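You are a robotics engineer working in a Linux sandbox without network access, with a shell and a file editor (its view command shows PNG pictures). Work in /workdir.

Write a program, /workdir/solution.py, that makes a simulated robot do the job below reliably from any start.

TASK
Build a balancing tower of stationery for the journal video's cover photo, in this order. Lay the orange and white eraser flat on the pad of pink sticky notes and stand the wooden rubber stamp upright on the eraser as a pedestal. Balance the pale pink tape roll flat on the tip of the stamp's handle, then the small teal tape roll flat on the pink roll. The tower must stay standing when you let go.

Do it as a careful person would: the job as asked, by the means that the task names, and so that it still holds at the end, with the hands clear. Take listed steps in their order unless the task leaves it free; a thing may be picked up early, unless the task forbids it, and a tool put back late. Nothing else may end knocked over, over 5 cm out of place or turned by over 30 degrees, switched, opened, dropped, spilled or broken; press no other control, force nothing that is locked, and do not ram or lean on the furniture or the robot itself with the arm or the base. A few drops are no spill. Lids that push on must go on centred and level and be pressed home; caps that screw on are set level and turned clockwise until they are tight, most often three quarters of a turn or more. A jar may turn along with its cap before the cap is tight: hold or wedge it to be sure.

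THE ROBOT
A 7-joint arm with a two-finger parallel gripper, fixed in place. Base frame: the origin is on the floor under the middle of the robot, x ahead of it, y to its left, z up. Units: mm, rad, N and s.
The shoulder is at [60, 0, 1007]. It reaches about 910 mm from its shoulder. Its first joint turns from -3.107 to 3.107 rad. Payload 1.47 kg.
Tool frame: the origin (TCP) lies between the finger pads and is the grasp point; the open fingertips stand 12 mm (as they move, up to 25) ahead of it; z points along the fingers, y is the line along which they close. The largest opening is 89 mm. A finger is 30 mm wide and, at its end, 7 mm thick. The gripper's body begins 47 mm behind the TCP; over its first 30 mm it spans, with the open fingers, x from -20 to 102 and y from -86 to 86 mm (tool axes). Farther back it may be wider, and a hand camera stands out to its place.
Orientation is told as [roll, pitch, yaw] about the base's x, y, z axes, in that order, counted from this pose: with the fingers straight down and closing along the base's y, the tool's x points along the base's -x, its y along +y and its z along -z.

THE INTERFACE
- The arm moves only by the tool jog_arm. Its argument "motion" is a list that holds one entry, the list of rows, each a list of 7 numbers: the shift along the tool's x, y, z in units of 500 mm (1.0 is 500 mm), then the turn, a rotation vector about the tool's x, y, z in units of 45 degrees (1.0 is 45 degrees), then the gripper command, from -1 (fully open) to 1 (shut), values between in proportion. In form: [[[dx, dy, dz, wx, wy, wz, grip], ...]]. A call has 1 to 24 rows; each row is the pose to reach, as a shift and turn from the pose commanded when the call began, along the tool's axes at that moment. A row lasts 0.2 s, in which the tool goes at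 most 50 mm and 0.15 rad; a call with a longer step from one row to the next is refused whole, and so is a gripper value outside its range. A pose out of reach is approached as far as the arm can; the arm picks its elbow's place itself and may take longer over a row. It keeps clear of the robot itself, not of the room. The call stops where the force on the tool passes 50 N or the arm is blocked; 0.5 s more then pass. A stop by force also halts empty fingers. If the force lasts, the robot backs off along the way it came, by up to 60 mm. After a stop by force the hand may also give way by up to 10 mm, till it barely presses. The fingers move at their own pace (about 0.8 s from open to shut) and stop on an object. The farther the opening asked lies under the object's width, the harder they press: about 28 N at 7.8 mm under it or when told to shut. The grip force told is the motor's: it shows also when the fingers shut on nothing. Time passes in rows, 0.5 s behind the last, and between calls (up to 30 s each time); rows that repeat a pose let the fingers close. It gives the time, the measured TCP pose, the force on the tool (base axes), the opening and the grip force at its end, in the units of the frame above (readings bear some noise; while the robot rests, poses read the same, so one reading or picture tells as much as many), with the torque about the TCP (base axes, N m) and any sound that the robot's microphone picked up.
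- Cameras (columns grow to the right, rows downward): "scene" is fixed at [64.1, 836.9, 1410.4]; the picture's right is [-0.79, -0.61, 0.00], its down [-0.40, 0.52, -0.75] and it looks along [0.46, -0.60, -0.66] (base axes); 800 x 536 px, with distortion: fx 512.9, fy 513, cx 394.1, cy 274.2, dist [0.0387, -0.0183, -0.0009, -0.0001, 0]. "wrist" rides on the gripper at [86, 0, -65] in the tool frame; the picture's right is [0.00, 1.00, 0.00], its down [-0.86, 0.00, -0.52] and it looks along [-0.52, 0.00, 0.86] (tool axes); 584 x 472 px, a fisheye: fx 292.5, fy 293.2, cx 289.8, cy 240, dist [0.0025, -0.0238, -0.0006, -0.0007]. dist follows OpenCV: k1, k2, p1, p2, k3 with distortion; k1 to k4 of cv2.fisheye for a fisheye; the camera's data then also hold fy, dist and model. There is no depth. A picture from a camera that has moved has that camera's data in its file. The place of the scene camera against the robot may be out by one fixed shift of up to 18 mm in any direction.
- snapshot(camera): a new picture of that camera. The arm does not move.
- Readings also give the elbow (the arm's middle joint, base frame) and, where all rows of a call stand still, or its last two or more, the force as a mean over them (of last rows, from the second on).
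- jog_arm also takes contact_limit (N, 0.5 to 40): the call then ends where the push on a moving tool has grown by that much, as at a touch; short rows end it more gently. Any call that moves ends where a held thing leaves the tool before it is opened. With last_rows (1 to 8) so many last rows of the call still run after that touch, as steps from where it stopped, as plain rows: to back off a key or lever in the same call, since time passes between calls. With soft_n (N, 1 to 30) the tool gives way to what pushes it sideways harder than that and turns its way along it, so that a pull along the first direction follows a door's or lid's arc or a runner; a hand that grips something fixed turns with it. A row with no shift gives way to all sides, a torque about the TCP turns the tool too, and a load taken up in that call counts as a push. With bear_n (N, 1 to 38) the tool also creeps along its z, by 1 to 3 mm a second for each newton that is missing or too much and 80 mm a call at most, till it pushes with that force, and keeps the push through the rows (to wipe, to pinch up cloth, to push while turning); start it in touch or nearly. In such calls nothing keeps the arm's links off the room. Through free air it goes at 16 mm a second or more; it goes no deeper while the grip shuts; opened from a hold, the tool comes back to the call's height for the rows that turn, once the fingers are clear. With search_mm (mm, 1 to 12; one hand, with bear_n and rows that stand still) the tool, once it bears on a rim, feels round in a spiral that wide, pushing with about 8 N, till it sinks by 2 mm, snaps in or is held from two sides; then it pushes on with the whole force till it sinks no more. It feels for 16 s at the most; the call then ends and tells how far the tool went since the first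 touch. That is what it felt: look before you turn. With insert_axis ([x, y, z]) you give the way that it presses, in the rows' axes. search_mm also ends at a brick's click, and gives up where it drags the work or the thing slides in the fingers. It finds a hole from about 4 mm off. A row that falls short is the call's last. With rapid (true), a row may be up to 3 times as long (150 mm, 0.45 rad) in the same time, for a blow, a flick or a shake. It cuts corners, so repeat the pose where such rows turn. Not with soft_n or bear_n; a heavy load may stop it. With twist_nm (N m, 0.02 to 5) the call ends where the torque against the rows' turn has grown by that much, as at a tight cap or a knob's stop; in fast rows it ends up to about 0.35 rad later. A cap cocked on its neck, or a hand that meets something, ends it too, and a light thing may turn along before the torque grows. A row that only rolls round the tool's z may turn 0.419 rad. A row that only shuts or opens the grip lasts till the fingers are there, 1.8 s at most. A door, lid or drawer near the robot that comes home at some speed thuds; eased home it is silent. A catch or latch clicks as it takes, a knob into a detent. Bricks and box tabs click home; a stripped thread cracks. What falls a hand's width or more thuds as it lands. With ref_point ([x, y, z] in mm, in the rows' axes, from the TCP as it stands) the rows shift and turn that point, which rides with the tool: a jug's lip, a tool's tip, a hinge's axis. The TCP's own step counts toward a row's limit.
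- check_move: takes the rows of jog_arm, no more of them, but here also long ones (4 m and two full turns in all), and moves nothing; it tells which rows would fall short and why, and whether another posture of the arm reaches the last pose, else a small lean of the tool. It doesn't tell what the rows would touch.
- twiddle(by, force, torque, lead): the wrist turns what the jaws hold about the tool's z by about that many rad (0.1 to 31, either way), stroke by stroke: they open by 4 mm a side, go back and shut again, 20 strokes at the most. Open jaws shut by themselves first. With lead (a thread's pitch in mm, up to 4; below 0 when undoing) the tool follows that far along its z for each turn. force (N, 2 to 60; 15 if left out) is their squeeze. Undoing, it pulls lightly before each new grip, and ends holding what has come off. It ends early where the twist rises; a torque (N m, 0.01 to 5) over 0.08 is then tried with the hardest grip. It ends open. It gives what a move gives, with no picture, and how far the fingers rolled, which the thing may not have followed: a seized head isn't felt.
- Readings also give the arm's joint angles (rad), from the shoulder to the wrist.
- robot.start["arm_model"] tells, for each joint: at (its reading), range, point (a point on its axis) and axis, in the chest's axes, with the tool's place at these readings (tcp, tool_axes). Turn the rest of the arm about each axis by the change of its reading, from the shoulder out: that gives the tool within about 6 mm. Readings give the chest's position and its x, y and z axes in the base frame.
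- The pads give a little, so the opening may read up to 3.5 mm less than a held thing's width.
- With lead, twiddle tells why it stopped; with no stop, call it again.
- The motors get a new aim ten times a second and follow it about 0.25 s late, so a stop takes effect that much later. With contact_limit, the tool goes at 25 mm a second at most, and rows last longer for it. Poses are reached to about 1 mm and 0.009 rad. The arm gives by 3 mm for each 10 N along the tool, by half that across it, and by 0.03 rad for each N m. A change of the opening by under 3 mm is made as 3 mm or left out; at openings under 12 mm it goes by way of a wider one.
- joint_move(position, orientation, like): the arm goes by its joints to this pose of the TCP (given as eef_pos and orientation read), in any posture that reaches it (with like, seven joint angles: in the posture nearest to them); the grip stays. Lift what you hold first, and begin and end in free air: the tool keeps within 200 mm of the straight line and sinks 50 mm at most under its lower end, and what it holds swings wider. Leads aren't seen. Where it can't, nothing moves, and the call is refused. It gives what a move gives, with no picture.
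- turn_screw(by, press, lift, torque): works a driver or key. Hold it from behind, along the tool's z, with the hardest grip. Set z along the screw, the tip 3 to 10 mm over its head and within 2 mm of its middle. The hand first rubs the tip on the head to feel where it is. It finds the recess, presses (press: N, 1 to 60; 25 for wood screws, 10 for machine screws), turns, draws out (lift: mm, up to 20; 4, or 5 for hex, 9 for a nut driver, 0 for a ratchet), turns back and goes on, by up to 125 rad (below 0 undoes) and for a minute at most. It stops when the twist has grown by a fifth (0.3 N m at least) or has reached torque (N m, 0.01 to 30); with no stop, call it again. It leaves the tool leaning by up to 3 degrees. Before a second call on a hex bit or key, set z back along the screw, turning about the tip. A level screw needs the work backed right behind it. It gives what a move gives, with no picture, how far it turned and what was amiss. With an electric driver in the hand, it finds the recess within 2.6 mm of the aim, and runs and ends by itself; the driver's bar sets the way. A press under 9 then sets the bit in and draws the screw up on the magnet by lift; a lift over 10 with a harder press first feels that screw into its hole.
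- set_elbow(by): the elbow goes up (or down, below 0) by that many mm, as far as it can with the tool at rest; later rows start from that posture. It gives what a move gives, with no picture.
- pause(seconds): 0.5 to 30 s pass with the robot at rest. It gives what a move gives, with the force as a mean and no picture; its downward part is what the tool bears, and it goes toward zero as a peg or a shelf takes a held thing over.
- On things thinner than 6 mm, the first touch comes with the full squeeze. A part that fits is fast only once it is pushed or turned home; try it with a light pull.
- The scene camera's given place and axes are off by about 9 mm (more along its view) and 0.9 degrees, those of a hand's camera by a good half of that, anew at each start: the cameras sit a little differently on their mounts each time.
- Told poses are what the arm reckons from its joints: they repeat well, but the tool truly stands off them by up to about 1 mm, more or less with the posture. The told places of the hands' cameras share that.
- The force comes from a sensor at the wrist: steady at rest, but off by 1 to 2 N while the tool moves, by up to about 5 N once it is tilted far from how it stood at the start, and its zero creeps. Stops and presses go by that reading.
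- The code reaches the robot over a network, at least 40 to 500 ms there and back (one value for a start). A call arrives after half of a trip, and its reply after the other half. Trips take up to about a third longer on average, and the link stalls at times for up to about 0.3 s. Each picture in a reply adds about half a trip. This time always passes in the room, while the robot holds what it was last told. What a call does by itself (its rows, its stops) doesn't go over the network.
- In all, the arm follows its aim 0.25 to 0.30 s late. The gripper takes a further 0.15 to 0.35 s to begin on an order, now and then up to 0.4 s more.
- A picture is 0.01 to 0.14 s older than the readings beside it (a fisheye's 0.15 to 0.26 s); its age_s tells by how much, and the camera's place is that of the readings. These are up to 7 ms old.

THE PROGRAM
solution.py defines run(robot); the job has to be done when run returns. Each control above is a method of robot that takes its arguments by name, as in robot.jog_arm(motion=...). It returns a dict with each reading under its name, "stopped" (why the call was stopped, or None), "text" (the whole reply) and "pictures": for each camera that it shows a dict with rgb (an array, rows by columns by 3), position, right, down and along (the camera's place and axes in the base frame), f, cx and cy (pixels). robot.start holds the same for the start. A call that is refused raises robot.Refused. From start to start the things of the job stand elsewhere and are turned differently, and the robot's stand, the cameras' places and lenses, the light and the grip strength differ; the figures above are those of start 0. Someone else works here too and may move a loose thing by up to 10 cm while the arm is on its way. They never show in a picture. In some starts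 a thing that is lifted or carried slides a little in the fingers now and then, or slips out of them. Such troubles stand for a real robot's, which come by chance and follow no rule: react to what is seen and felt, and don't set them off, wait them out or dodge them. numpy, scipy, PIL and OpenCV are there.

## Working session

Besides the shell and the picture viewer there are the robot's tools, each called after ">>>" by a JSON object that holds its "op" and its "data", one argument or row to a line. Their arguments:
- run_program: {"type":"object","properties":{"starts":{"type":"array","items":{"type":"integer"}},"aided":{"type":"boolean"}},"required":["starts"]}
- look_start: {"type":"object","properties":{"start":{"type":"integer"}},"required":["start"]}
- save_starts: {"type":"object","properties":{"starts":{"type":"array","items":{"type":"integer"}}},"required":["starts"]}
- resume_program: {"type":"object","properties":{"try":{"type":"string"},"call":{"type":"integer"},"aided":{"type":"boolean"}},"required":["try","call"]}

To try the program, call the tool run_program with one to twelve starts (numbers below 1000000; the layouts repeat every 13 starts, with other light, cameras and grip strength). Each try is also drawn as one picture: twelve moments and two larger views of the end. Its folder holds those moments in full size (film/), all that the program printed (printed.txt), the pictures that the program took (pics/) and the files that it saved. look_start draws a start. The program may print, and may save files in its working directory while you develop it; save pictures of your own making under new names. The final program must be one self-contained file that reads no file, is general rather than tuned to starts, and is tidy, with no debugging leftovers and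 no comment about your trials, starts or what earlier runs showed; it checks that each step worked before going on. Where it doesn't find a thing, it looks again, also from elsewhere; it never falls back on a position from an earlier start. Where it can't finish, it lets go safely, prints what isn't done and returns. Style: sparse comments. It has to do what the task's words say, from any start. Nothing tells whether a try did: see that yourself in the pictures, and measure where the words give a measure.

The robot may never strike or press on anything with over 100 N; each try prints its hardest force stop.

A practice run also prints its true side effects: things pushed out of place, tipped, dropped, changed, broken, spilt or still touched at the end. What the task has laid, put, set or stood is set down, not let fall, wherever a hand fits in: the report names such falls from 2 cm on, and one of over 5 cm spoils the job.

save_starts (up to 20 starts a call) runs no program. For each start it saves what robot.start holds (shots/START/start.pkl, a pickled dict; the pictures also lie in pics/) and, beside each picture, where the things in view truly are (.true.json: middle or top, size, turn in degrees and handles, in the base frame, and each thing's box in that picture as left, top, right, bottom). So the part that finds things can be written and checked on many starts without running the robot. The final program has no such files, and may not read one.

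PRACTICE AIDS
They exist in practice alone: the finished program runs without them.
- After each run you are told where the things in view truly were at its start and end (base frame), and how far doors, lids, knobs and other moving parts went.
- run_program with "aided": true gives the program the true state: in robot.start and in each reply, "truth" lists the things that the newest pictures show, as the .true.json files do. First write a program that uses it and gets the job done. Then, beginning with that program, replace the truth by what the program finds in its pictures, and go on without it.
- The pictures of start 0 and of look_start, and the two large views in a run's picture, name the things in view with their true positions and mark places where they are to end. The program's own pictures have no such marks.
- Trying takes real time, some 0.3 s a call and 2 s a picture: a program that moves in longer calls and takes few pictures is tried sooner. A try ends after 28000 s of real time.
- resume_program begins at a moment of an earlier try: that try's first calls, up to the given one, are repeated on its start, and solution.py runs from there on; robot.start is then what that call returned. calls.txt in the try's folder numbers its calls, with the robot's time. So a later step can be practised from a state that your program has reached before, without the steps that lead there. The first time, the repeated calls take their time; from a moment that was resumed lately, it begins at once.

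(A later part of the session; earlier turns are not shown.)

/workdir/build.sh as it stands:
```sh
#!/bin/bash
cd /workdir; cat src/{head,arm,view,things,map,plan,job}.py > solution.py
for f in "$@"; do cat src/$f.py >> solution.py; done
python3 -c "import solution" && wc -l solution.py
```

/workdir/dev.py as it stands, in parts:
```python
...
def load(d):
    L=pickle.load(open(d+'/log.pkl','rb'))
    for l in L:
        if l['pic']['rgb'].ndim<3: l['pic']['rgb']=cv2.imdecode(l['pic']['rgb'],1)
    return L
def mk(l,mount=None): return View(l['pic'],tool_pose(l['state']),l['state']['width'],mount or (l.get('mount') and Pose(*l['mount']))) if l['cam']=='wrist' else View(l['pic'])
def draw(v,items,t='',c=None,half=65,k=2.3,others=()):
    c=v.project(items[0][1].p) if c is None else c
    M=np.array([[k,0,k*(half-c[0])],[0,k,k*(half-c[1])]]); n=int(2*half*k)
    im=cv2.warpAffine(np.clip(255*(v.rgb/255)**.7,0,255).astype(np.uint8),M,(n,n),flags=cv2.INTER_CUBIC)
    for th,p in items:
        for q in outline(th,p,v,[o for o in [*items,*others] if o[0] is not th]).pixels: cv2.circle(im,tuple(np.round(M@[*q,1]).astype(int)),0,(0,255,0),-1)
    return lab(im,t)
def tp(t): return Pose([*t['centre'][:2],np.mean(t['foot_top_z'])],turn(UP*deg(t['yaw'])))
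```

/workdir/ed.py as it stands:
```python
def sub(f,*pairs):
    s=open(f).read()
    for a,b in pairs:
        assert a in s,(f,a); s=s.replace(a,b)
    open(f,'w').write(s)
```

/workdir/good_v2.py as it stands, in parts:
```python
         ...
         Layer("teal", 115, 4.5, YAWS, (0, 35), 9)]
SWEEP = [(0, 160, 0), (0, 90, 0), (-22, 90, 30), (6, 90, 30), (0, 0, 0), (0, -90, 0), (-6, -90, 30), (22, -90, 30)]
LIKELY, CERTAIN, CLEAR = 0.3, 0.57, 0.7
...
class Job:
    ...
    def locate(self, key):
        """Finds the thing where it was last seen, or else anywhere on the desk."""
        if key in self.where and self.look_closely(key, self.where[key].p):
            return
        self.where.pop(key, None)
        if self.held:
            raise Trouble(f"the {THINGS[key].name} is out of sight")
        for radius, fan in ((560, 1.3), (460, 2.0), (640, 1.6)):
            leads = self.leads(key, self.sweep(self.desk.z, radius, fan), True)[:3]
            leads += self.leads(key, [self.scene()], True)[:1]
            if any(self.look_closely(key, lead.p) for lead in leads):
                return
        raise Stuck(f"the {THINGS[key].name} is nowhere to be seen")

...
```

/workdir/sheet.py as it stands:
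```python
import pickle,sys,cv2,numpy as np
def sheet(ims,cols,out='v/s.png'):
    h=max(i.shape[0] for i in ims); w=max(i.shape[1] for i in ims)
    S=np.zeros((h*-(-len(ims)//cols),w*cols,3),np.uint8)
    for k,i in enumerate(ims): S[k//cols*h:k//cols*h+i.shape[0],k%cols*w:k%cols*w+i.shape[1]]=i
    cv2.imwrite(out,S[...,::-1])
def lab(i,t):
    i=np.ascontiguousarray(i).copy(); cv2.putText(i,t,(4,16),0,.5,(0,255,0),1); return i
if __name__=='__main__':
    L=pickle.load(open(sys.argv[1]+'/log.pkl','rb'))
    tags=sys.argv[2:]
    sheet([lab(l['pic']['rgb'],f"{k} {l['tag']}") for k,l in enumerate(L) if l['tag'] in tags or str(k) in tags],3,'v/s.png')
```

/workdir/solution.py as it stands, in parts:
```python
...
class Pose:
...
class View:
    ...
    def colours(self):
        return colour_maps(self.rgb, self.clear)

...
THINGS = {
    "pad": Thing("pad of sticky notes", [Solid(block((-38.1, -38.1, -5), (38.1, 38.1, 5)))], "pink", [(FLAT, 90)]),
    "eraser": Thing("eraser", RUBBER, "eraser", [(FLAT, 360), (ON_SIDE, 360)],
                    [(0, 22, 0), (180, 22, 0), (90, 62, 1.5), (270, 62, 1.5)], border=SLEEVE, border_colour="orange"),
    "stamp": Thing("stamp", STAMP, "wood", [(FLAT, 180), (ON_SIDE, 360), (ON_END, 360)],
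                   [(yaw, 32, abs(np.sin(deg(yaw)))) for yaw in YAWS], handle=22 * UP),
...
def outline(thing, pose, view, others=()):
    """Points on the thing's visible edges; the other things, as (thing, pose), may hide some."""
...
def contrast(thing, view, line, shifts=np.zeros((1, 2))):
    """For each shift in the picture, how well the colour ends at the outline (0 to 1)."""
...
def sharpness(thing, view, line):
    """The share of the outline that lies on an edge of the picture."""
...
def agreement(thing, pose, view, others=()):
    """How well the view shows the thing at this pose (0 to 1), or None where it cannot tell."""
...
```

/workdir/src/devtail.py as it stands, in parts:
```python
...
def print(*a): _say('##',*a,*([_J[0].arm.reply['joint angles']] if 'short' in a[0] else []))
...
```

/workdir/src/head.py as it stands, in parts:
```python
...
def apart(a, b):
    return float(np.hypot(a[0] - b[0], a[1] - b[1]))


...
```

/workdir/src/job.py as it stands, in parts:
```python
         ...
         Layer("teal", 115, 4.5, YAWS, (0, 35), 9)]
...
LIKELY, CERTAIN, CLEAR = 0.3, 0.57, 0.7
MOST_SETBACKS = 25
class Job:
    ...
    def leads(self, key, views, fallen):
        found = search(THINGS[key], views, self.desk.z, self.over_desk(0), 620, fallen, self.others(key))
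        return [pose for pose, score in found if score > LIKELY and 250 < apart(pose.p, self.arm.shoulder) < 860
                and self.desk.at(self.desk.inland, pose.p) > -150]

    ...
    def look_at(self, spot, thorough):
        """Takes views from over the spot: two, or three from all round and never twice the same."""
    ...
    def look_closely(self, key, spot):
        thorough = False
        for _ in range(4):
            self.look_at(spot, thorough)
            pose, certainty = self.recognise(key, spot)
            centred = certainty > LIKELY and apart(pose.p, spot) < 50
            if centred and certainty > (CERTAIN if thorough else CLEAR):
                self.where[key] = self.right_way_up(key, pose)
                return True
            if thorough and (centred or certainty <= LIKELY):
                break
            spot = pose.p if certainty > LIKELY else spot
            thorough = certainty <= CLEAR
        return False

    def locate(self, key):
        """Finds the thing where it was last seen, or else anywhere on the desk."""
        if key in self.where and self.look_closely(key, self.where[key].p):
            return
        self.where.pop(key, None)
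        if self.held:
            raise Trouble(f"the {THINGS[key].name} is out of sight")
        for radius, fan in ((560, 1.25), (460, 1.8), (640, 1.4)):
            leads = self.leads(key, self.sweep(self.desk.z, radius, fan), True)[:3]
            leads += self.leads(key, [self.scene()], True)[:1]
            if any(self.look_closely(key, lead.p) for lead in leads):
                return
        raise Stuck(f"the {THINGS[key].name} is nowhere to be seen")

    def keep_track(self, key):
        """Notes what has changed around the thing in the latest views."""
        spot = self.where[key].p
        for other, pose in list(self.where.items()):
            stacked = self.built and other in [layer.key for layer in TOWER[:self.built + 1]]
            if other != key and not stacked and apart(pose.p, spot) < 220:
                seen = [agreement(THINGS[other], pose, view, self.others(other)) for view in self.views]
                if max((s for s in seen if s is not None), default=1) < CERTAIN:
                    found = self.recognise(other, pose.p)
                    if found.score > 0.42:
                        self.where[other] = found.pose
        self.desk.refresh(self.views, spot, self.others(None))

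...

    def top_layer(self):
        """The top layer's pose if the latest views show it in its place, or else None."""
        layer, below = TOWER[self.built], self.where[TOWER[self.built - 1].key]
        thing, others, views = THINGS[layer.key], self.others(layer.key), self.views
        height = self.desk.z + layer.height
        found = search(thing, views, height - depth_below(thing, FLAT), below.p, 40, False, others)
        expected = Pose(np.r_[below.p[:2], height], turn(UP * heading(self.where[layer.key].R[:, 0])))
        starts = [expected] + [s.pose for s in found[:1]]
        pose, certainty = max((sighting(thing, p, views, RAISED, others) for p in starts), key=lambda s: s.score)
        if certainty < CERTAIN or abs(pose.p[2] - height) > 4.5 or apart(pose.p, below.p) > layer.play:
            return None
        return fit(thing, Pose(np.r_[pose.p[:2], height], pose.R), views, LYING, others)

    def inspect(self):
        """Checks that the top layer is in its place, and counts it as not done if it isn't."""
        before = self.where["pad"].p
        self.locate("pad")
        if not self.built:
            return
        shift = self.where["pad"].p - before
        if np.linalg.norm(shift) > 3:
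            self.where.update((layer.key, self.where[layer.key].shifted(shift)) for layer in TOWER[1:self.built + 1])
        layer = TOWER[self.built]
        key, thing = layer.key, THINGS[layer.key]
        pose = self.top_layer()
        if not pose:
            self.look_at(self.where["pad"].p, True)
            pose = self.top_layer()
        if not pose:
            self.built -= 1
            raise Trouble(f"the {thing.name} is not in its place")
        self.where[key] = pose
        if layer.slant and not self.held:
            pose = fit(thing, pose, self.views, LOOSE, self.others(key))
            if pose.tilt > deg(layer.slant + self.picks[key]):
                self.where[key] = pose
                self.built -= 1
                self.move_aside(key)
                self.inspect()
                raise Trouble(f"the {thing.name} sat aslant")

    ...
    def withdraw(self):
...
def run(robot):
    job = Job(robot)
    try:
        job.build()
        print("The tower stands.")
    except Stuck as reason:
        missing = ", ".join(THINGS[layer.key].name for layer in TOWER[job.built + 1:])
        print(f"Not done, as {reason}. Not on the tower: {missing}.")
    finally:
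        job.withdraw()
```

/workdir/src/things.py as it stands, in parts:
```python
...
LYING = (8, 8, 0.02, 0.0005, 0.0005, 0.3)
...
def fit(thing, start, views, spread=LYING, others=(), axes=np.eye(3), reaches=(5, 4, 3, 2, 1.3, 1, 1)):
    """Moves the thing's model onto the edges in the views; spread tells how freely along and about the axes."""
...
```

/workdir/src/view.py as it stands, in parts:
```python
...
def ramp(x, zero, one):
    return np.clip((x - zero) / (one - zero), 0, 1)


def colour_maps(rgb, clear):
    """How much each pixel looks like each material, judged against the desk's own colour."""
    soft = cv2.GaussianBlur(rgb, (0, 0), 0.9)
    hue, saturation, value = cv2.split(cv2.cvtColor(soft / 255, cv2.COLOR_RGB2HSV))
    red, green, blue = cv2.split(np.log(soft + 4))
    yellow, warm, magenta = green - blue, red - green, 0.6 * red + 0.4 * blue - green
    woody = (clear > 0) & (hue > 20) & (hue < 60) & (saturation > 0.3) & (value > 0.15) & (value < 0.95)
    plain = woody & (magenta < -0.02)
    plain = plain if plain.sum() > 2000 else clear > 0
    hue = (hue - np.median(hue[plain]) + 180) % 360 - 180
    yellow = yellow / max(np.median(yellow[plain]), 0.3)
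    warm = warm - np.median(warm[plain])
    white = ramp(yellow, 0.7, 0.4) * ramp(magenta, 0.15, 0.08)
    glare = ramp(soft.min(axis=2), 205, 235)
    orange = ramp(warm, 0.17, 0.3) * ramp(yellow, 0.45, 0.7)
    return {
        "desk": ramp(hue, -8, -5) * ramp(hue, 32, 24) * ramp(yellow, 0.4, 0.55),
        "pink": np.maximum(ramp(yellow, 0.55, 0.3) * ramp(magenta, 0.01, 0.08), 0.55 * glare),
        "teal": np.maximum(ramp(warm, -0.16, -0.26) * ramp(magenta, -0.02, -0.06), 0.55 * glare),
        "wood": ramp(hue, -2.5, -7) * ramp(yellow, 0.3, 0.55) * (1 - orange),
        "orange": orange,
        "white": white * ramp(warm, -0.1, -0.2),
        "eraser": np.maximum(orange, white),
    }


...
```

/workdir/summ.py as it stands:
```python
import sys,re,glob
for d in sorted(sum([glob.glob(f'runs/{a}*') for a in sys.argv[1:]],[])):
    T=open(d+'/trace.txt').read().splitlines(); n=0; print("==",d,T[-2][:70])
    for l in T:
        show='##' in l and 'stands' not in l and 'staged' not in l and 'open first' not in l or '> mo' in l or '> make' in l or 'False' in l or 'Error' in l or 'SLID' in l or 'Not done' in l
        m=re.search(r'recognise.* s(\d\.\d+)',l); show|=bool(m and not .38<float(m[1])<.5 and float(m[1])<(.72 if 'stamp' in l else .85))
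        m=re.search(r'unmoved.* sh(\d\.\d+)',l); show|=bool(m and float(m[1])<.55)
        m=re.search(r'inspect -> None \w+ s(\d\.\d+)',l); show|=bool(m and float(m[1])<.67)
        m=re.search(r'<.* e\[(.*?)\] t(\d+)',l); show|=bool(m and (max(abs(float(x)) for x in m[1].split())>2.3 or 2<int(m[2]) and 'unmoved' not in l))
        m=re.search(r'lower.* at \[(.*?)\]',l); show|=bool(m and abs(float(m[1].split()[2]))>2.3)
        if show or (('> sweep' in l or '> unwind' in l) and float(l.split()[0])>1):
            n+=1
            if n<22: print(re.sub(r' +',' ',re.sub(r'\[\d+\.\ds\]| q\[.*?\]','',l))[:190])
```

```bash
cd /workdir && grep -c DANGLING src/job.py src/things.py && python3 - <<'E'
from ed import sub
sub('src/job.py',
("SWEEP = [(0, 160, 0), (0, 90, 0), (-22, 90, 30), (6, 90, 30), (0, 0, 0), (0, -90, 0), (-6, -90, 30), (22, -90, 30)]",
"""# Bearing off the desk's middle, twist and pitch of the hand for the pictures of the whole desk.
SWEEP = [(0, 160, 0), (0, 90, 0), (-22, 90, 30), (6, 90, 30), (24, 90, 30),
         (0, 0, 0), (0, -90, 0), (22, -90, 30), (-6, -90, 30), (-24, -90, 30)]"""),
("((560, 1.3), (460, 2.0), (640, 1.6))","((560, 1.25), (460, 1.8), (640, 1.4))"),
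("""    job.withdraw()
""","""    finally:
        job.withdraw()
"""))
E
./build.sh; awk 'length>120' solution.py; python3 - <<'E'
import ast,re,collections
s=open('/workdir/solution.py').read(); t=ast.parse(s)
names=set()
for n in ast.walk(t):
    if isinstance(n,(ast.FunctionDef,ast.ClassDef)): names.add(n.name)
    elif isinstance(n,ast.alias): names.add(n.asname or n.name)
    elif isinstance(n,ast.Name) and isinstance(n.ctx,ast.Store): names.add(n.id)
    elif isinstance(n,ast.Attribute) and isinstance(n.ctx,ast.Store): names.add(n.attr)
    elif isinstance(n,ast.arg): names.add(n.arg)
print('unused',[n for n in names if len(re.findall(r'\b'+n+r'\b',s))<2])
import pickle,glob
for d in sorted(glob.glob('/workdir/runs/019*')):
    L=pickle.load(open(d+'/log.pkl','rb')); print(d[-2:],[(t['name'][:3],t['tilt']) for t in L[-1]['truth'] if t['name'][:5] in('washi','rubbe') and t['centre'][2]>790],end=' ')
E
./build.sh devtail
```

```text
src/job.py:1
src/things.py:1
1410 solution.py
unused ['__call__', '__matmul__']
53 [('rub', 0), ('was', 0), ('was', 0)] 54 [('rub', 0), ('was', 0), ('was', 0)] 55 [('rub', 0), ('was', 0), ('was', 0)] 56 [('rub', 0), ('was', 0), ('was', 0)] 57 [('rub', 0), ('was', 1), ('was', 1)] 58 [('rub', 0), ('was', 0), ('was', 0)] 59 [('rub', 0), ('was', 2), ('was', 2)] 60 [('rub', 0), ('was', 0), ('was', 0)] 61 [('rub', 0), ('was', 1), ('was', 1)] 62 [('rub', 0), ('was', 0), ('was', 0)] 63 [('rub', 0), ('was', 1), ('was', 1)] 64 [('rub', 0), ('was', 0), ('was', 0)] 1473 solution.py
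```

>>> {"op": "run_program", "data": {
  "starts": [65,72,75,71,56],
  "aided": true
}}

```text
start 65: the program ran to its end; ended at 337 s after 185 calls; force stops 0; side effects: none; picture: runs/020_start65/film.png
truly, at the start (base frame, mm): eraser middle [660.0, 369.0, 756.0], turned -94.0 degrees; sticky notes middle [544.0, 489.0, 755.0], turned 131.0 degrees; rubber stamp middle [749.0, 237.0, 789.0], turned -150.0 degrees; washi tape roll middle [742.0, 38.0, 757.0], turned 79.0 degrees; washi tape roll middle [364.0, 650.0, 757.0], turned 79.0 degrees; washi tape roll middle [445.0, 573.0, 757.0], turned -45.0 degrees; striped planet sticker middle [418.0, 742.0, 766.0], turned -45.0 degrees
truly, at the end (base frame, mm): eraser middle [448.0, 479.0, 766.0], turned -141.0 degrees; sticky notes middle [445.0, 480.0, 755.0], turned 130.0 degrees; rubber stamp middle [445.0, 480.0, 811.0], turned -144.0 degrees; washi tape roll middle [445.0, 480.0, 850.0], turned 133.0 degrees; washi tape roll middle [445.0, 480.0, 865.0], turned 66.0 degrees; washi tape roll middle [445.0, 573.0, 757.0], turned -45.0 degrees; magenta gel pen cap middle [675.0, 680.0, 885.0], turned 112.0 degrees; purple-ink brush pen middle [591.0, 651.0, 761.0], turned 44.0 degrees; black fineliner cap middle [699.0, 671.0, 879.0], turned 109.0 degrees; purple pen cap middle [681.0, 523.0, 755.0], turned 77.0 degrees; pink highlighter cap middle [665.0, 714.0, 866.0], turned 122.0 degrees; striped planet sticker middle [418.0, 742.0, 766.0], turned -45.0 degrees; blue fineliner cap middle [724.0, 680.0, 879.0], turned 127.0 degrees; magenta gel pen middle [681.0, 687.0, 827.0], turned 112.0 degrees; october page middle [548.0, 732.0, 757.0], turned to -0.0 degrees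 (shut 0.0, open 178.0); blank page middle [548.0, 732.0, 756.0], turned to -0.0 degrees (shut 0.0, open 178.0)
truly, parts that move: october page turns from 0 (shut) to 178 (open) degrees: -0 at the start, -0 to -0 on the way, -0 at the end; thermal printer design dial turns from -45 (shut) to 45 (open) degrees: -0 at the start, -0 to -0 on the way, -0 at the end; print key slides from 0 (shut) to 2 (open) mm: -0 at the start, -0 to -0 on the way, -0 at the end; thermal printer power switch slides from 0 (shut) to 10 (open) mm: 0 at the start, 0 to 0 on the way, 0 at the end; blank page turns from 0 (shut) to 178 (open) degrees: -0 at the start, -0 to -0 on the way, -0 at the end; tracker page fold turns from 0 (shut) to 60 (open) degrees: 0 at the start, 0 to 0 on the way, 0 at the end; tracker page turns from 0 (shut) to 124 (open) degrees: -0.3 at the start, -0.3 to -0.3 on the way, -0.3 at the end; tracker page fold turns from 0 (shut) to 60 (open) degrees: -0.6 at the start, -0.6 to -0.6 on the way, -0.6 at the end

start 72: the program ran to its end; ended at 286 s after 137 calls; force stops 0; side effects: none; picture: runs/020_start72/film.png
truly, at the start (base frame, mm): eraser middle [527.0, 14.0, 756.0], turned -149.0 degrees; sticky notes middle [441.0, 316.0, 755.0], turned 62.0 degrees; rubber stamp middle [622.0, 52.0, 789.0], turned -113.0 degrees; washi tape roll middle [705.0, 52.0, 757.0], turned -127.0 degrees; washi tape roll middle [98.0, 405.0, 757.0], turned 51.0 degrees; magenta gel pen cap middle [534.0, 539.0, 885.0], turned 112.0 degrees; black fineliner cap middle [558.0, 529.0, 879.0], turned 109.0 degrees; washi tape roll middle [340.0, 395.0, 757.0], turned -45.0 degrees; blue fineliner cap middle [583.0, 538.0, 879.0],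 turned 127.0 degrees; purple pen cap middle [539.0, 381.0, 755.0], turned 77.0 degrees; pink highlighter cap middle [523.0, 573.0, 866.0], turned 122.0 degrees; pencil middle [608.0, 326.0, 754.0], turned 33.0 degrees; magenta gel pen middle [540.0, 546.0, 827.0], turned 112.0 degrees; purple-ink brush pen middle [450.0, 509.0, 761.0], turned 44.0 degrees; grey fineliner cap middle [535.0, 602.0, 879.0], turned -145.0 degrees; black fineliner middle [558.0, 538.0, 824.0], turned 109.0 degrees
truly, at the end (base frame, mm): eraser middle [441.0, 315.0, 766.0], turned -28.0 degrees; sticky notes middle [441.0, 316.0, 755.0], turned 62.0 degrees; rubber stamp middle [441.0, 315.0, 811.0], turned 152.0 degrees; washi tape roll middle [441.0, 315.0, 850.0], turned -98.0 degrees; washi tape roll middle [441.0, 314.0, 865.0], turned 17.0 degrees; magenta gel pen cap middle [534.0, 539.0, 885.0], turned 112.0 degrees; black fineliner cap middle [558.0, 529.0, 879.0], turned 109.0 degrees; purple pen cap middle [539.0, 381.0, 755.0], turned 77.0 degrees; washi tape roll middle [340.0, 395.0, 757.0], turned -45.0 degrees; blue fineliner cap middle [583.0, 538.0, 879.0], turned 127.0 degrees; pencil middle [608.0, 326.0, 754.0], turned 33.0 degrees; pink highlighter cap middle [523.0, 573.0, 866.0], turned 122.0 degrees; purple-ink brush pen middle [450.0, 509.0, 761.0], turned 44.0 degrees; magenta gel pen middle [540.0, 546.0, 827.0], turned 112.0 degrees; black fineliner middle [558.0, 538.0, 824.0], turned 109.0 degrees; grey fineliner cap middle [535.0, 602.0, 879.0], turned -145.0 degrees
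truly, parts that move: thermal printer design dial turns from -45 (shut) to 45 (open) degrees: -0 at the start, -0 to -0 on the way, -0 at the end; print key slides from 0 (shut) to 2 (open) mm: -0 at the start, -0 to -0 on the way, -0 at the end; thermal printer power switch slides from 0 (shut) to 10 (open) mm: 0 at the start, 0 to 0 on the way, 0 at the end; tracker page fold turns from 0 (shut) to 60 (open) degrees: -0.6 at the start, -0.6 to -0.6 on the way, -0.6 at the end; tracker page fold turns from 0 (shut) to 60 (open) degrees: 0 at the start, 0 to 0 on the way, 0 at the end; tracker page turns from 0 (shut) to 124 (open) degrees: -0.3 at the start, -0.3 to -0.3 on the way, -0.3 at the end; tracker page fold turns from 0 (shut) to 60 (open) degrees: 0.8 at the start, 0.8 to 0.8 on the way, 0.8 at the end; journal cover turns from 179 (shut) to 0 (open) degrees: -0 at the start, -0 to -0 on the way, -0 at the end

start 75: the program ran to its end; ended at 235 s after 131 calls; force stops 0; side effects: none; picture: runs/020_start75/film.png
truly, at the start (base frame, mm): eraser middle [546.0, 277.0, 756.0], turned 21.0 degrees; sticky notes middle [319.0, 453.0, 755.0], turned -55.0 degrees; rubber stamp middle [670.0, 285.0, 789.0], turned 162.0 degrees; washi tape roll middle [787.0, 90.0, 757.0], turned 98.0 degrees; washi tape roll middle [284.0, 591.0, 757.0], turned -159.0 degrees
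truly, at the end (base frame, mm): eraser middle [318.0, 453.0, 766.0], turned 35.0 degrees; sticky notes middle [319.0, 453.0, 755.0], turned -55.0 degrees; rubber stamp middle [318.0, 454.0, 811.0], turned -144.0 degrees; washi tape roll middle [318.0, 454.0, 850.0], turned 148.0 degrees; washi tape roll middle [318.0, 453.0, 865.0], turned -163.0 degrees; washi tape roll middle [479.0, 540.0, 757.0], turned -45.0 degrees; striped planet sticker middle [419.0, 742.0, 766.0], turned -45.0 degrees; coral sunburst sticker middle [399.0, 759.0, 766.0], turned -45.0 degrees; slim teal star sticker middle [422.0, 765.0, 766.0], turned -45.0 degrees; purple-ink brush pen middle [592.0, 651.0, 761.0], turned 44.0 degrees; magenta gel pen cap middle [675.0, 680.0, 885.0], turned 112.0 degrees; october page middle [548.0, 731.0, 757.0], turned to -0.0 degrees (shut 0.0, open 178.0); blank page middle [548.0, 731.0, 756.0], turned to -0.0 degrees (shut 0.0, open 178.0); bullet journal middle [548.0, 732.0, 753.0], turned -45.0 degrees; purple pen cap middle [681.0, 523.0, 755.0], turned 77.0 degrees
truly, parts that move: thermal printer design dial turns from -45 (shut) to 45 (open) degrees: -0 at the start, -0 to -0 on the way, -0 at the end; print key slides from 0 (shut) to 2 (open) mm: -0 at the start, -0 to -0 on the way, -0 at the end; thermal printer power switch slides from 0 (shut) to 10 (open) mm: 0 at the start, 0 to 0 on the way, 0 at the end; october page turns from 0 (shut) to 178 (open) degrees: -0 at the start, -0 to -0 on the way, -0 at the end; tracker page fold turns from 0 (shut) to 60 (open) degrees: 0 at the start, 0 to 0 on the way, 0 at the end; tracker page turns from 0 (shut) to 124 (open) degrees: -0.3 at the start, -0.3 to -0.3 on the way, -0.3 at the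 end; tracker page fold turns from 0 (shut) to 60 (open) degrees: -0.6 at the start, -0.6 to -0.6 on the way, -0.6 at the end; blank page turns from 0 (shut) to 178 (open) degrees: -0 at the start, -0 to -0 on the way, -0 at the end

start 71: the program ran to its end; ended at 324 s after 174 calls; force stops 0; side effects: none; picture: runs/020_start71/film.png
truly, at the start (base frame, mm): eraser middle [576.0, 36.0, 756.0], turned 8.0 degrees; sticky notes middle [428.0, 337.0, 755.0], turned 129.0 degrees; rubber stamp middle [356.0, 264.0, 789.0], turned 22.0 degrees; washi tape roll middle [638.0, 101.0, 757.0], turned -102.0 degrees; washi tape roll middle [239.0, 552.0, 757.0], turned 87.0 degrees; purple pen cap middle [751.0, 240.0, 755.0], turned 77.0 degrees
truly, at the end (base frame, mm): eraser middle [428.0, 336.0, 766.0], turned 39.0 degrees; sticky notes middle [428.0, 337.0, 755.0], turned 129.0 degrees; rubber stamp middle [430.0, 336.0, 811.0], turned 39.0 degrees; washi tape roll middle [430.0, 336.0, 850.0], turned -74.0 degrees; washi tape roll middle [430.0, 336.0, 865.0], turned 54.0 degrees; washi tape roll middle [372.0, 434.0, 757.0], turned -45.0 degrees; striped planet sticker middle [489.0, 460.0, 766.0], turned -45.0 degrees; coral sunburst sticker middle [470.0, 477.0, 766.0], turned -45.0 degrees; slim teal star sticker middle [493.0, 483.0, 766.0], turned -45.0 degrees; tracker page fold middle [558.0, 511.0, 764.0], turned to 0.0 degrees (shut 0.0, open 60.0); tracker page middle [566.0, 503.0, 761.0], turned to -0.3 degrees (shut 0.0, open 124.0); tracker page fold middle [540.0, 528.0, 766.0], turned to -0.6 degrees (shut 0.0, open 60.0); october page middle [619.0, 449.0, 757.0], turned to -0.0 degrees (shut 0.0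, open 178.0); bullet journal middle [619.0, 449.0, 753.0], turned -45.0 degrees; tracker page fold middle [512.0, 557.0, 763.0], turned to 0.8 degrees (shut 0.0, open 60.0); journal cover middle [517.0, 550.0, 753.0], turned to -0.0 degrees (shut 179.0, open 0.0)
truly, parts that move: october page turns from 0 (shut) to 178 (open) degrees: -0 at the start, -0 to -0 on the way, -0 at the end; blank page turns from 0 (shut) to 178 (open) degrees: -0 at the start, -0 to -0 on the way, -0 at the end; thermal printer design dial turns from -45 (shut) to 45 (open) degrees: -0 at the start, -0 to -0 on the way, -0 at the end; tracker page turns from 0 (shut) to 124 (open) degrees: -0.3 at the start, -0.3 to -0.3 on the way, -0.3 at the end; tracker page fold turns from 0 (shut) to 60 (open) degrees: 0.8 at the start, 0.8 to 0.8 on the way, 0.8 at the end; tracker page fold turns from 0 (shut) to 60 (open) degrees: -0.6 at the start, -0.6 to -0.6 on the way, -0.6 at the end; sticker pack end flap turns from 0 (shut) to 178 (open) degrees: -0 at the start, -0 to -0 on the way, -0 at the end; sticker sheet fold turns from 0 (shut) to 70 (open) degrees: 0.9 at the start, 0.9 to 0.9 on the way, 0.9 at the end

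start 56: the program ran to its end; ended at 350 s after 149 calls; force stops 0; side effects: none; picture: runs/020_start56/film.png
truly, at the start (base frame, mm): eraser middle [589.0, 147.0, 756.0], turned 151.0 degrees; sticky notes middle [279.0, 480.0, 755.0], turned -167.0 degrees; rubber stamp middle [623.0, 267.0, 789.0], turned 100.0 degrees; washi tape roll middle [531.0, 469.0, 757.0], turned 38.0 degrees; washi tape roll middle [438.0, 409.0, 757.0], turned 117.0 degrees; washi tape roll middle [387.0, 632.0, 757.0], turned -45.0 degrees
truly, at the end (base frame, mm): eraser middle [279.0, 481.0, 766.0], turned -167.0 degrees; sticky notes middle [279.0, 480.0, 755.0], turned -167.0 degrees; rubber stamp middle [279.0, 480.0, 811.0], turned -172.0 degrees; washi tape roll middle [280.0, 480.0, 850.0], turned 54.0 degrees; washi tape roll middle [280.0, 481.0, 865.0], turned 145.0 degrees; washi tape roll middle [387.0, 632.0, 757.0], turned -45.0 degrees; striped planet sticker middle [454.0, 707.0, 766.0], turned -45.0 degrees; coral sunburst sticker middle [434.0, 724.0, 766.0], turned -45.0 degrees; slim teal star sticker middle [457.0, 730.0, 766.0], turned -45.0 degrees; gold tassel middle [323.0, 812.0, 751.0], turned -25.0 degrees; tracker page fold middle [522.0, 758.0, 764.0], turned to 0.0 degrees (shut 0.0, open 60.0); cherry sticker middle [339.0, 843.0, 758.0], turned -49.0 degrees; tracker page fold middle [505.0, 776.0, 766.0], turned to -0.6 degrees (shut 0.0, open 60.0); tracker page middle [530.0, 750.0, 761.0], turned to -0.3 degrees (shut 0.0, open 124.0); sticker pack end flap middle [332.0, 849.0, 759.0], turned to -0.0 degrees (shut 0.0, open 178.0)
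truly, parts that move: october page turns from 0 (shut) to 178 (open) degrees: -0 at the start, -0 to -0 on the way, -0 at the end; blank page turns from 0 (shut) to 178 (open) degrees: -0 at the start, -0 to -0 on the way, -0 at the end; tracker page turns from 0 (shut) to 124 (open) degrees: -0.3 at the start, -0.3 to -0.3 on the way, -0.3 at the end; thermal printer design dial turns from -45 (shut) to 45 (open) degrees: -0 at the start, -0 to -0 on the way, -0 at the end; tracker page fold turns from 0 (shut) to 60 (open) degrees: 0 at the start, 0 to 0 on the way, 0 at the end; sticker pack end flap turns from 0 (shut) to 178 (open) degrees: -0 at the start, -0 to -0 on the way, -0 at the end; sticker sheet fold turns from 0 (shut) to 70 (open) degrees: 0.9 at the start, 0.9 to 0.9 on the way, 0.9 at the end; sticker book cover turns from 0 (shut) to 175 (open) degrees: -0 at the start, -0 to -0 on the way, -0 at the end
```

```bash
cd /workdir && ./build.sh; python3 summ.py 020 | cut -c1-150; grep -h survey runs/020*/trace.txt | sed -E 's/\[[-0-9. ]+\]//g'
```

```text
1410 solution.py
== runs/020_start56  345.8 ## The tower stands.
 94.2 ## Beginning the step anew: the held thing slipped out of the fingers.
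 202.7 follow_slide v28 -> None hold [-0.4 -0. 30.8] y-180 t178.7 now [-0.1 0. 0.1] SLID sh0.92 w31.2 <rubber e[-0.7 -0.5 0.5] t2> 
 214.4 follow_slide v29 -> None hold [-0.4 -0. 30.8] y-180 t178.7 now [ 0.9 -0.1 -0. ] SLID sh0.74 w31.2 <rubber e[-0.7 -0. 0.2] t1> 
 262.5 follow_slide v36 -> None hold [-0.8 0. 21.2] y60 t180.0 now [-0.9 0. 0.2] SLID sh0.93 w34.8 <washi e[-0. -0.2 -0.2] t0> 
 274.5 follow_slide v37 -> None hold [-0.8 0. 21.2] y60 t180.0 now [-0.1 0.1 -0.8] SLID sh0.96 w34.8 <washi e[ 0.1 -0.2 -0.1] t0> 
== runs/020_start65  333.7 ## The tower stands.
 77.7 ## Beginning the step anew: the held thing slipped out of the fingers.
 154.1 ## Beginning the step anew: the held thing slipped out of the fingers.
 164.5 recognise stamp [420.1 411. 826.2] -> [441.9 441.4 778.6] y-155 t65.4 s0.92 <rubber e[-0.1 -0.6 0.1] t66> 
 164.5 > move_aside stamp
 271.1 follow_slide v44 -> None hold [-2. 0. 19.3] y-0 t180.0 now [-1.4 0.2 1.1] SLID sh0.92 w34.8 <washi e[ 0.4 -0.3 0.6] t0> 
 280.0 follow_slide v45 -> None hold [-2. 0. 19.3] y-0 t180.0 now [-0.9 0.2 0.6] SLID sh0.92 w34.8 <washi e[0.2 0. 0.1] t0> 
== runs/020_start71  320.5 ## The tower stands.
 121.8 ## Beginning the step anew: the eraser is not in its place.
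 128.1 recognise eraser [430.7 336.2 765.6] -> [414. 322.4 765.7] y-141 t0.0 s0.30 <eraser e[-15. -13.6 -0.3] t0> 
 145.4 recognise eraser [430.7 336.2 765.6] -> [431. 336.1 765.7] y39 t0.0 s0.76 <eraser e[ 2. 0.1 -0.3] t0> 
 182.5 inspect -> None eraser s0.56 off[ 0.2 -0.4 11. ] raised[-0. 0.1 0.4] loose t5.7 s0.57 <eraser e[ 2.2 0.2 -0.3] t0> 
== runs/020_start72  282.6 ## The tower stands.
 94.1 follow_slide v16 -> None hold [-2.3 0. 21. ] y-0 t180.0 now [-0.4 0.4 0.3] SLID sh1.00 w22.0 <eraser e[0.2 0.4 0.5] t0> 
 103.8 follow_slide v17 -> None hold [-2.3 0. 21. ] y-0 t180.0 now [-0.5 0.4 0.4] SLID sh1.00 w22.0 <eraser e[ 0.7 -0.4 0.4] t0> 
== runs/020_start75  232.1 ## The tower stands.
 171.0 follow_slide v32 -> None hold [ 2.5 0. 19.9] y15 t176.0 now [-0.2 0.3 -1.8] SLID sh0.90 w34.9 <washi e[ 0.2 0.8 -1. ] t0> 
 179.5 follow_slide v33 -> None hold [ 2.5 0. 19.9] y15 t176.0 now [-0.3 0.3 -1.7] SLID sh0.92 w34.9 <washi e[-0.1 0.7 -1. ] t0> 
  50.3 survey -> None z749.8 pad eraser stamp pink teal [20.3s]
  39.5 survey -> None z750.7 pad eraser stamp pink teal [21.4s]
  43.2 survey -> None z749.7 pad eraser stamp pink teal [22.5s]
  43.1 survey -> None z750.0 pad eraser stamp pink teal [23.1s]
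  35.2 survey -> None z749.3 pad eraser stamp pink teal [20.9s]
```

```bash
cd /workdir && cp solution.py good_v3.py && cat > t.py <<'E'
from dev import *
L=load('runs/020_start71'); ims=[]; ms=[]; th=THINGS['eraser']
for i,l in enumerate(L):
    if l['tag']=='look_at' and 100<l['state']['clock']<123:
        v=mk(l); t=[x for x in l['truth'] if x['name']=='eraser'][0]; p=tp(t); o=[(THINGS['pad'],Pose(*l['where']['pad']))]; ln=outline(th,p,v,o)
        ims.append(draw(v,[(th,p)],f"{i} c{contrast(th,v,ln)[0]:.2f} sh{sharpness(th,v,ln):.2f} a{agreement(th,p,v,o):.2f}",half=70,k=1.7))
        v.rgb=255*cv2.merge([v.colours['orange'],v.colours['eraser'],v.colours['pink']]); ms.append(draw(v,[(th,p)],half=70,k=1.7))
sheet(ims+ms,len(ims))
E
python3 t.py
```

```text
(no output)
```

View /workdir/v/s.png

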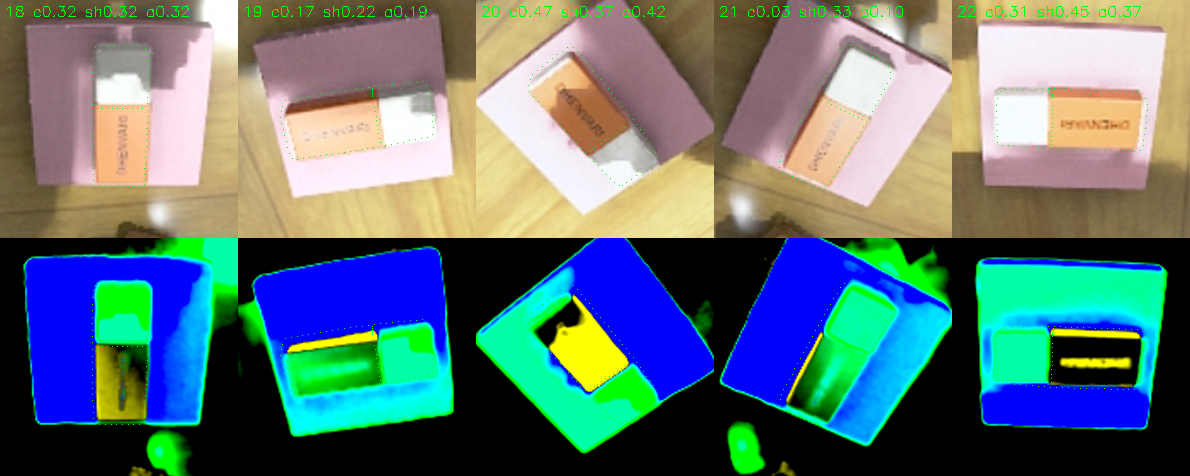

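```bash
cd /workdir && cp src/view.py v/view_old.py && python3 - <<'E'
from ed import sub
sub('src/view.py',
("""    warm = warm - np.median(warm[plain])
    white = ramp(yellow, 0.7, 0.4) * ramp(magenta, 0.15, 0.08)
""","""    clipped = ramp(soft[..., 0], 228, 244)
    washed_out = clipped * ramp(warm, 0.12, 0.19) * ramp(yellow, 0.08, 0.2)
    warm = warm - np.median(warm[plain])
    white = ramp(yellow, 0.7, 0.4) * ramp(magenta * (1 + clipped), 0.15, 0.08)
"""),
("""        "orange": orange,
""","""        "orange": np.maximum(orange, washed_out),
"""),
(""""eraser": np.maximum(orange, white),""",""""eraser": np.max([orange, washed_out, white], axis=0),"""))
E
cat > t.py <<'E'
from dev import *
import dev
from multiprocessing import Pool
new=dev.colour_maps; g=dict(vars(dev)); exec(open('v/view_old.py').read(),g); old=g['colour_maps']
def work(d):
    L=load(d); out=[]; th=THINGS['eraser']
    for i,l in enumerate(L):
        if l['tag']!='look_at' or l['held'] or 'pad' not in l['where']: continue
        T={x['name']:x for x in l['truth']}; t=T.get('eraser')
        if not t or t['tilt']>3 or ('rubber stamp' in T and apart(T['rubber stamp']['centre'],t['centre'])<30) or apart(l['state']['eef_pos'],t['centre'])>60: continue
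        o=[(THINGS[k],Pose(*q)) for k,q in l['where'].items() if k!='eraser']; r=[]
        for f in (old,new):
            dev.colour_maps=f; v=mk(l); r.append(agreement(th,fit(th,tp(t),[v],LYING,o),v,o) or 0)
        out.append((*r,t['centre'][2]>760,d[5:],i))
    return out
if __name__=='__main__':
    R=sum(Pool(2).map(work,[d for d in sorted(glob.glob('runs/*')) if os.path.exists(d+'/trace.txt')]),[])
    a=np.array([r[:3] for r in R])
    for on in (0,1): print(on,(a[:,2]==on).sum(),*np.percentile(a[a[:,2]==on,:2],[0,2,5,10,25,50],axis=0).T)
    print('worse',[(round(r[0],2),round(r[1],2),*r[3:]) for r in R if r[1]<r[0]-.05][:8])
    print('low',[(round(r[0],2),round(r[1],2),*r[3:]) for r in sorted(R,key=lambda r:r[1]) if r[3]!='009_start38'][:14])
    print([(round(r[0],2),round(r[1],2)) for r in R if r[3]=='020_start71'])
E
python3 t.py
```

```text
0 137 [0.49 0.67 0.86 0.9  0.94 0.97] [0.49 0.74 0.87 0.9  0.94 0.97]
1 129 [0.   0.   0.08 0.58 0.78 0.92] [0.   0.22 0.65 0.73 0.81 0.92]
worse []
low [(0, 0, '015_start44', 36), (0, 0, '015_start45', 34), (0, 0, '015_start47', 31), (0, 0.39, '015_start45', 33), (0.49, 0.49, '019_start61', 11), (0.21, 0.57, '019_start63', 24), (0.6, 0.6, '020_start71', 27), (0.63, 0.63, '010_start32', 15), (0.65, 0.65, '019_start58', 17), (0.65, 0.65, '019_start62', 20), (0.65, 0.65, '017_start49', 21), (0.68, 0.68, '017_start48', 11), (0, 0.69, '020_start71', 21), (0.69, 0.69, '020_start75', 18)]
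[(0.97, 0.97), (0.98, 0.98), (0.51, 0.99), (0.59, 0.95), (0.71, 0.79), (0, 0.69), (0.41, 0.87), (0.37, 0.93), (0.88, 0.88), (0, 0.91), (0.92, 0.92), (0.6, 0.6), (0.6, 0.88), (0.57, 0.76)]
```

```bash
cd /workdir && python3 - <<'E'
from ed import sub
sub('src/job.py',
("LIKELY, CERTAIN, CLEAR = 0.3, 0.57, 0.7","FAINT, LIKELY, CERTAIN, CLEAR = 0.3, 0.42, 0.57, 0.7"),
("score > LIKELY and 250","score > FAINT and 250"),("certainty > LIKELY","certainty > FAINT"),("certainty <= LIKELY","certainty <= FAINT"),
("found.score > 0.42","found.score > LIKELY"),
("def top_layer(self):","def top_layer(self, least):"),
("if certainty < CERTAIN or abs","if certainty < least or abs"),
("""        pose = self.top_layer()
        if not pose:
            self.look_at(self.where["pad"].p, True)
            pose = self.top_layer()
""","""        pose = self.top_layer(CERTAIN)
        if not pose:
            self.look_at(self.where["pad"].p, True)
            pose = self.top_layer(LIKELY)
"""))
E
./build.sh; awk 'length>120' solution.py; grep -n "#\|open(\|truth\|pickle" solution.py | grep -v "# ---"; cp solution.py good_v4.py
```

```text
1412 solution.py
507:# A border is a colour edge on a face: rows of point, face normal and direction off the colour.
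508:# Rests are the ways to lie, upright first, each with its period in yaw; grips are (yaw, width, cost) at the handle.
509:# Lightness is the least brightness against the surroundings.
515:TONES = np.array([[1 / 3, 1 / 3, 1 / 3], [4, -4, 0], [0, 2, -2]])  # colour counts for more than shade
696:    scores = scores[:max(len(scores) - 1, 2)]  # glare may spoil one view
1009:# Height of a layer's middle over the desk, how far off centre it may sit, its yaws against the layer below,
1010:# how far back and up from its place the hand stands to see that layer, and the slant allowed for a roll.
1017:# Bearing off the desk's middle, twist and pitch of the hand for the pictures of the whole desk.
```

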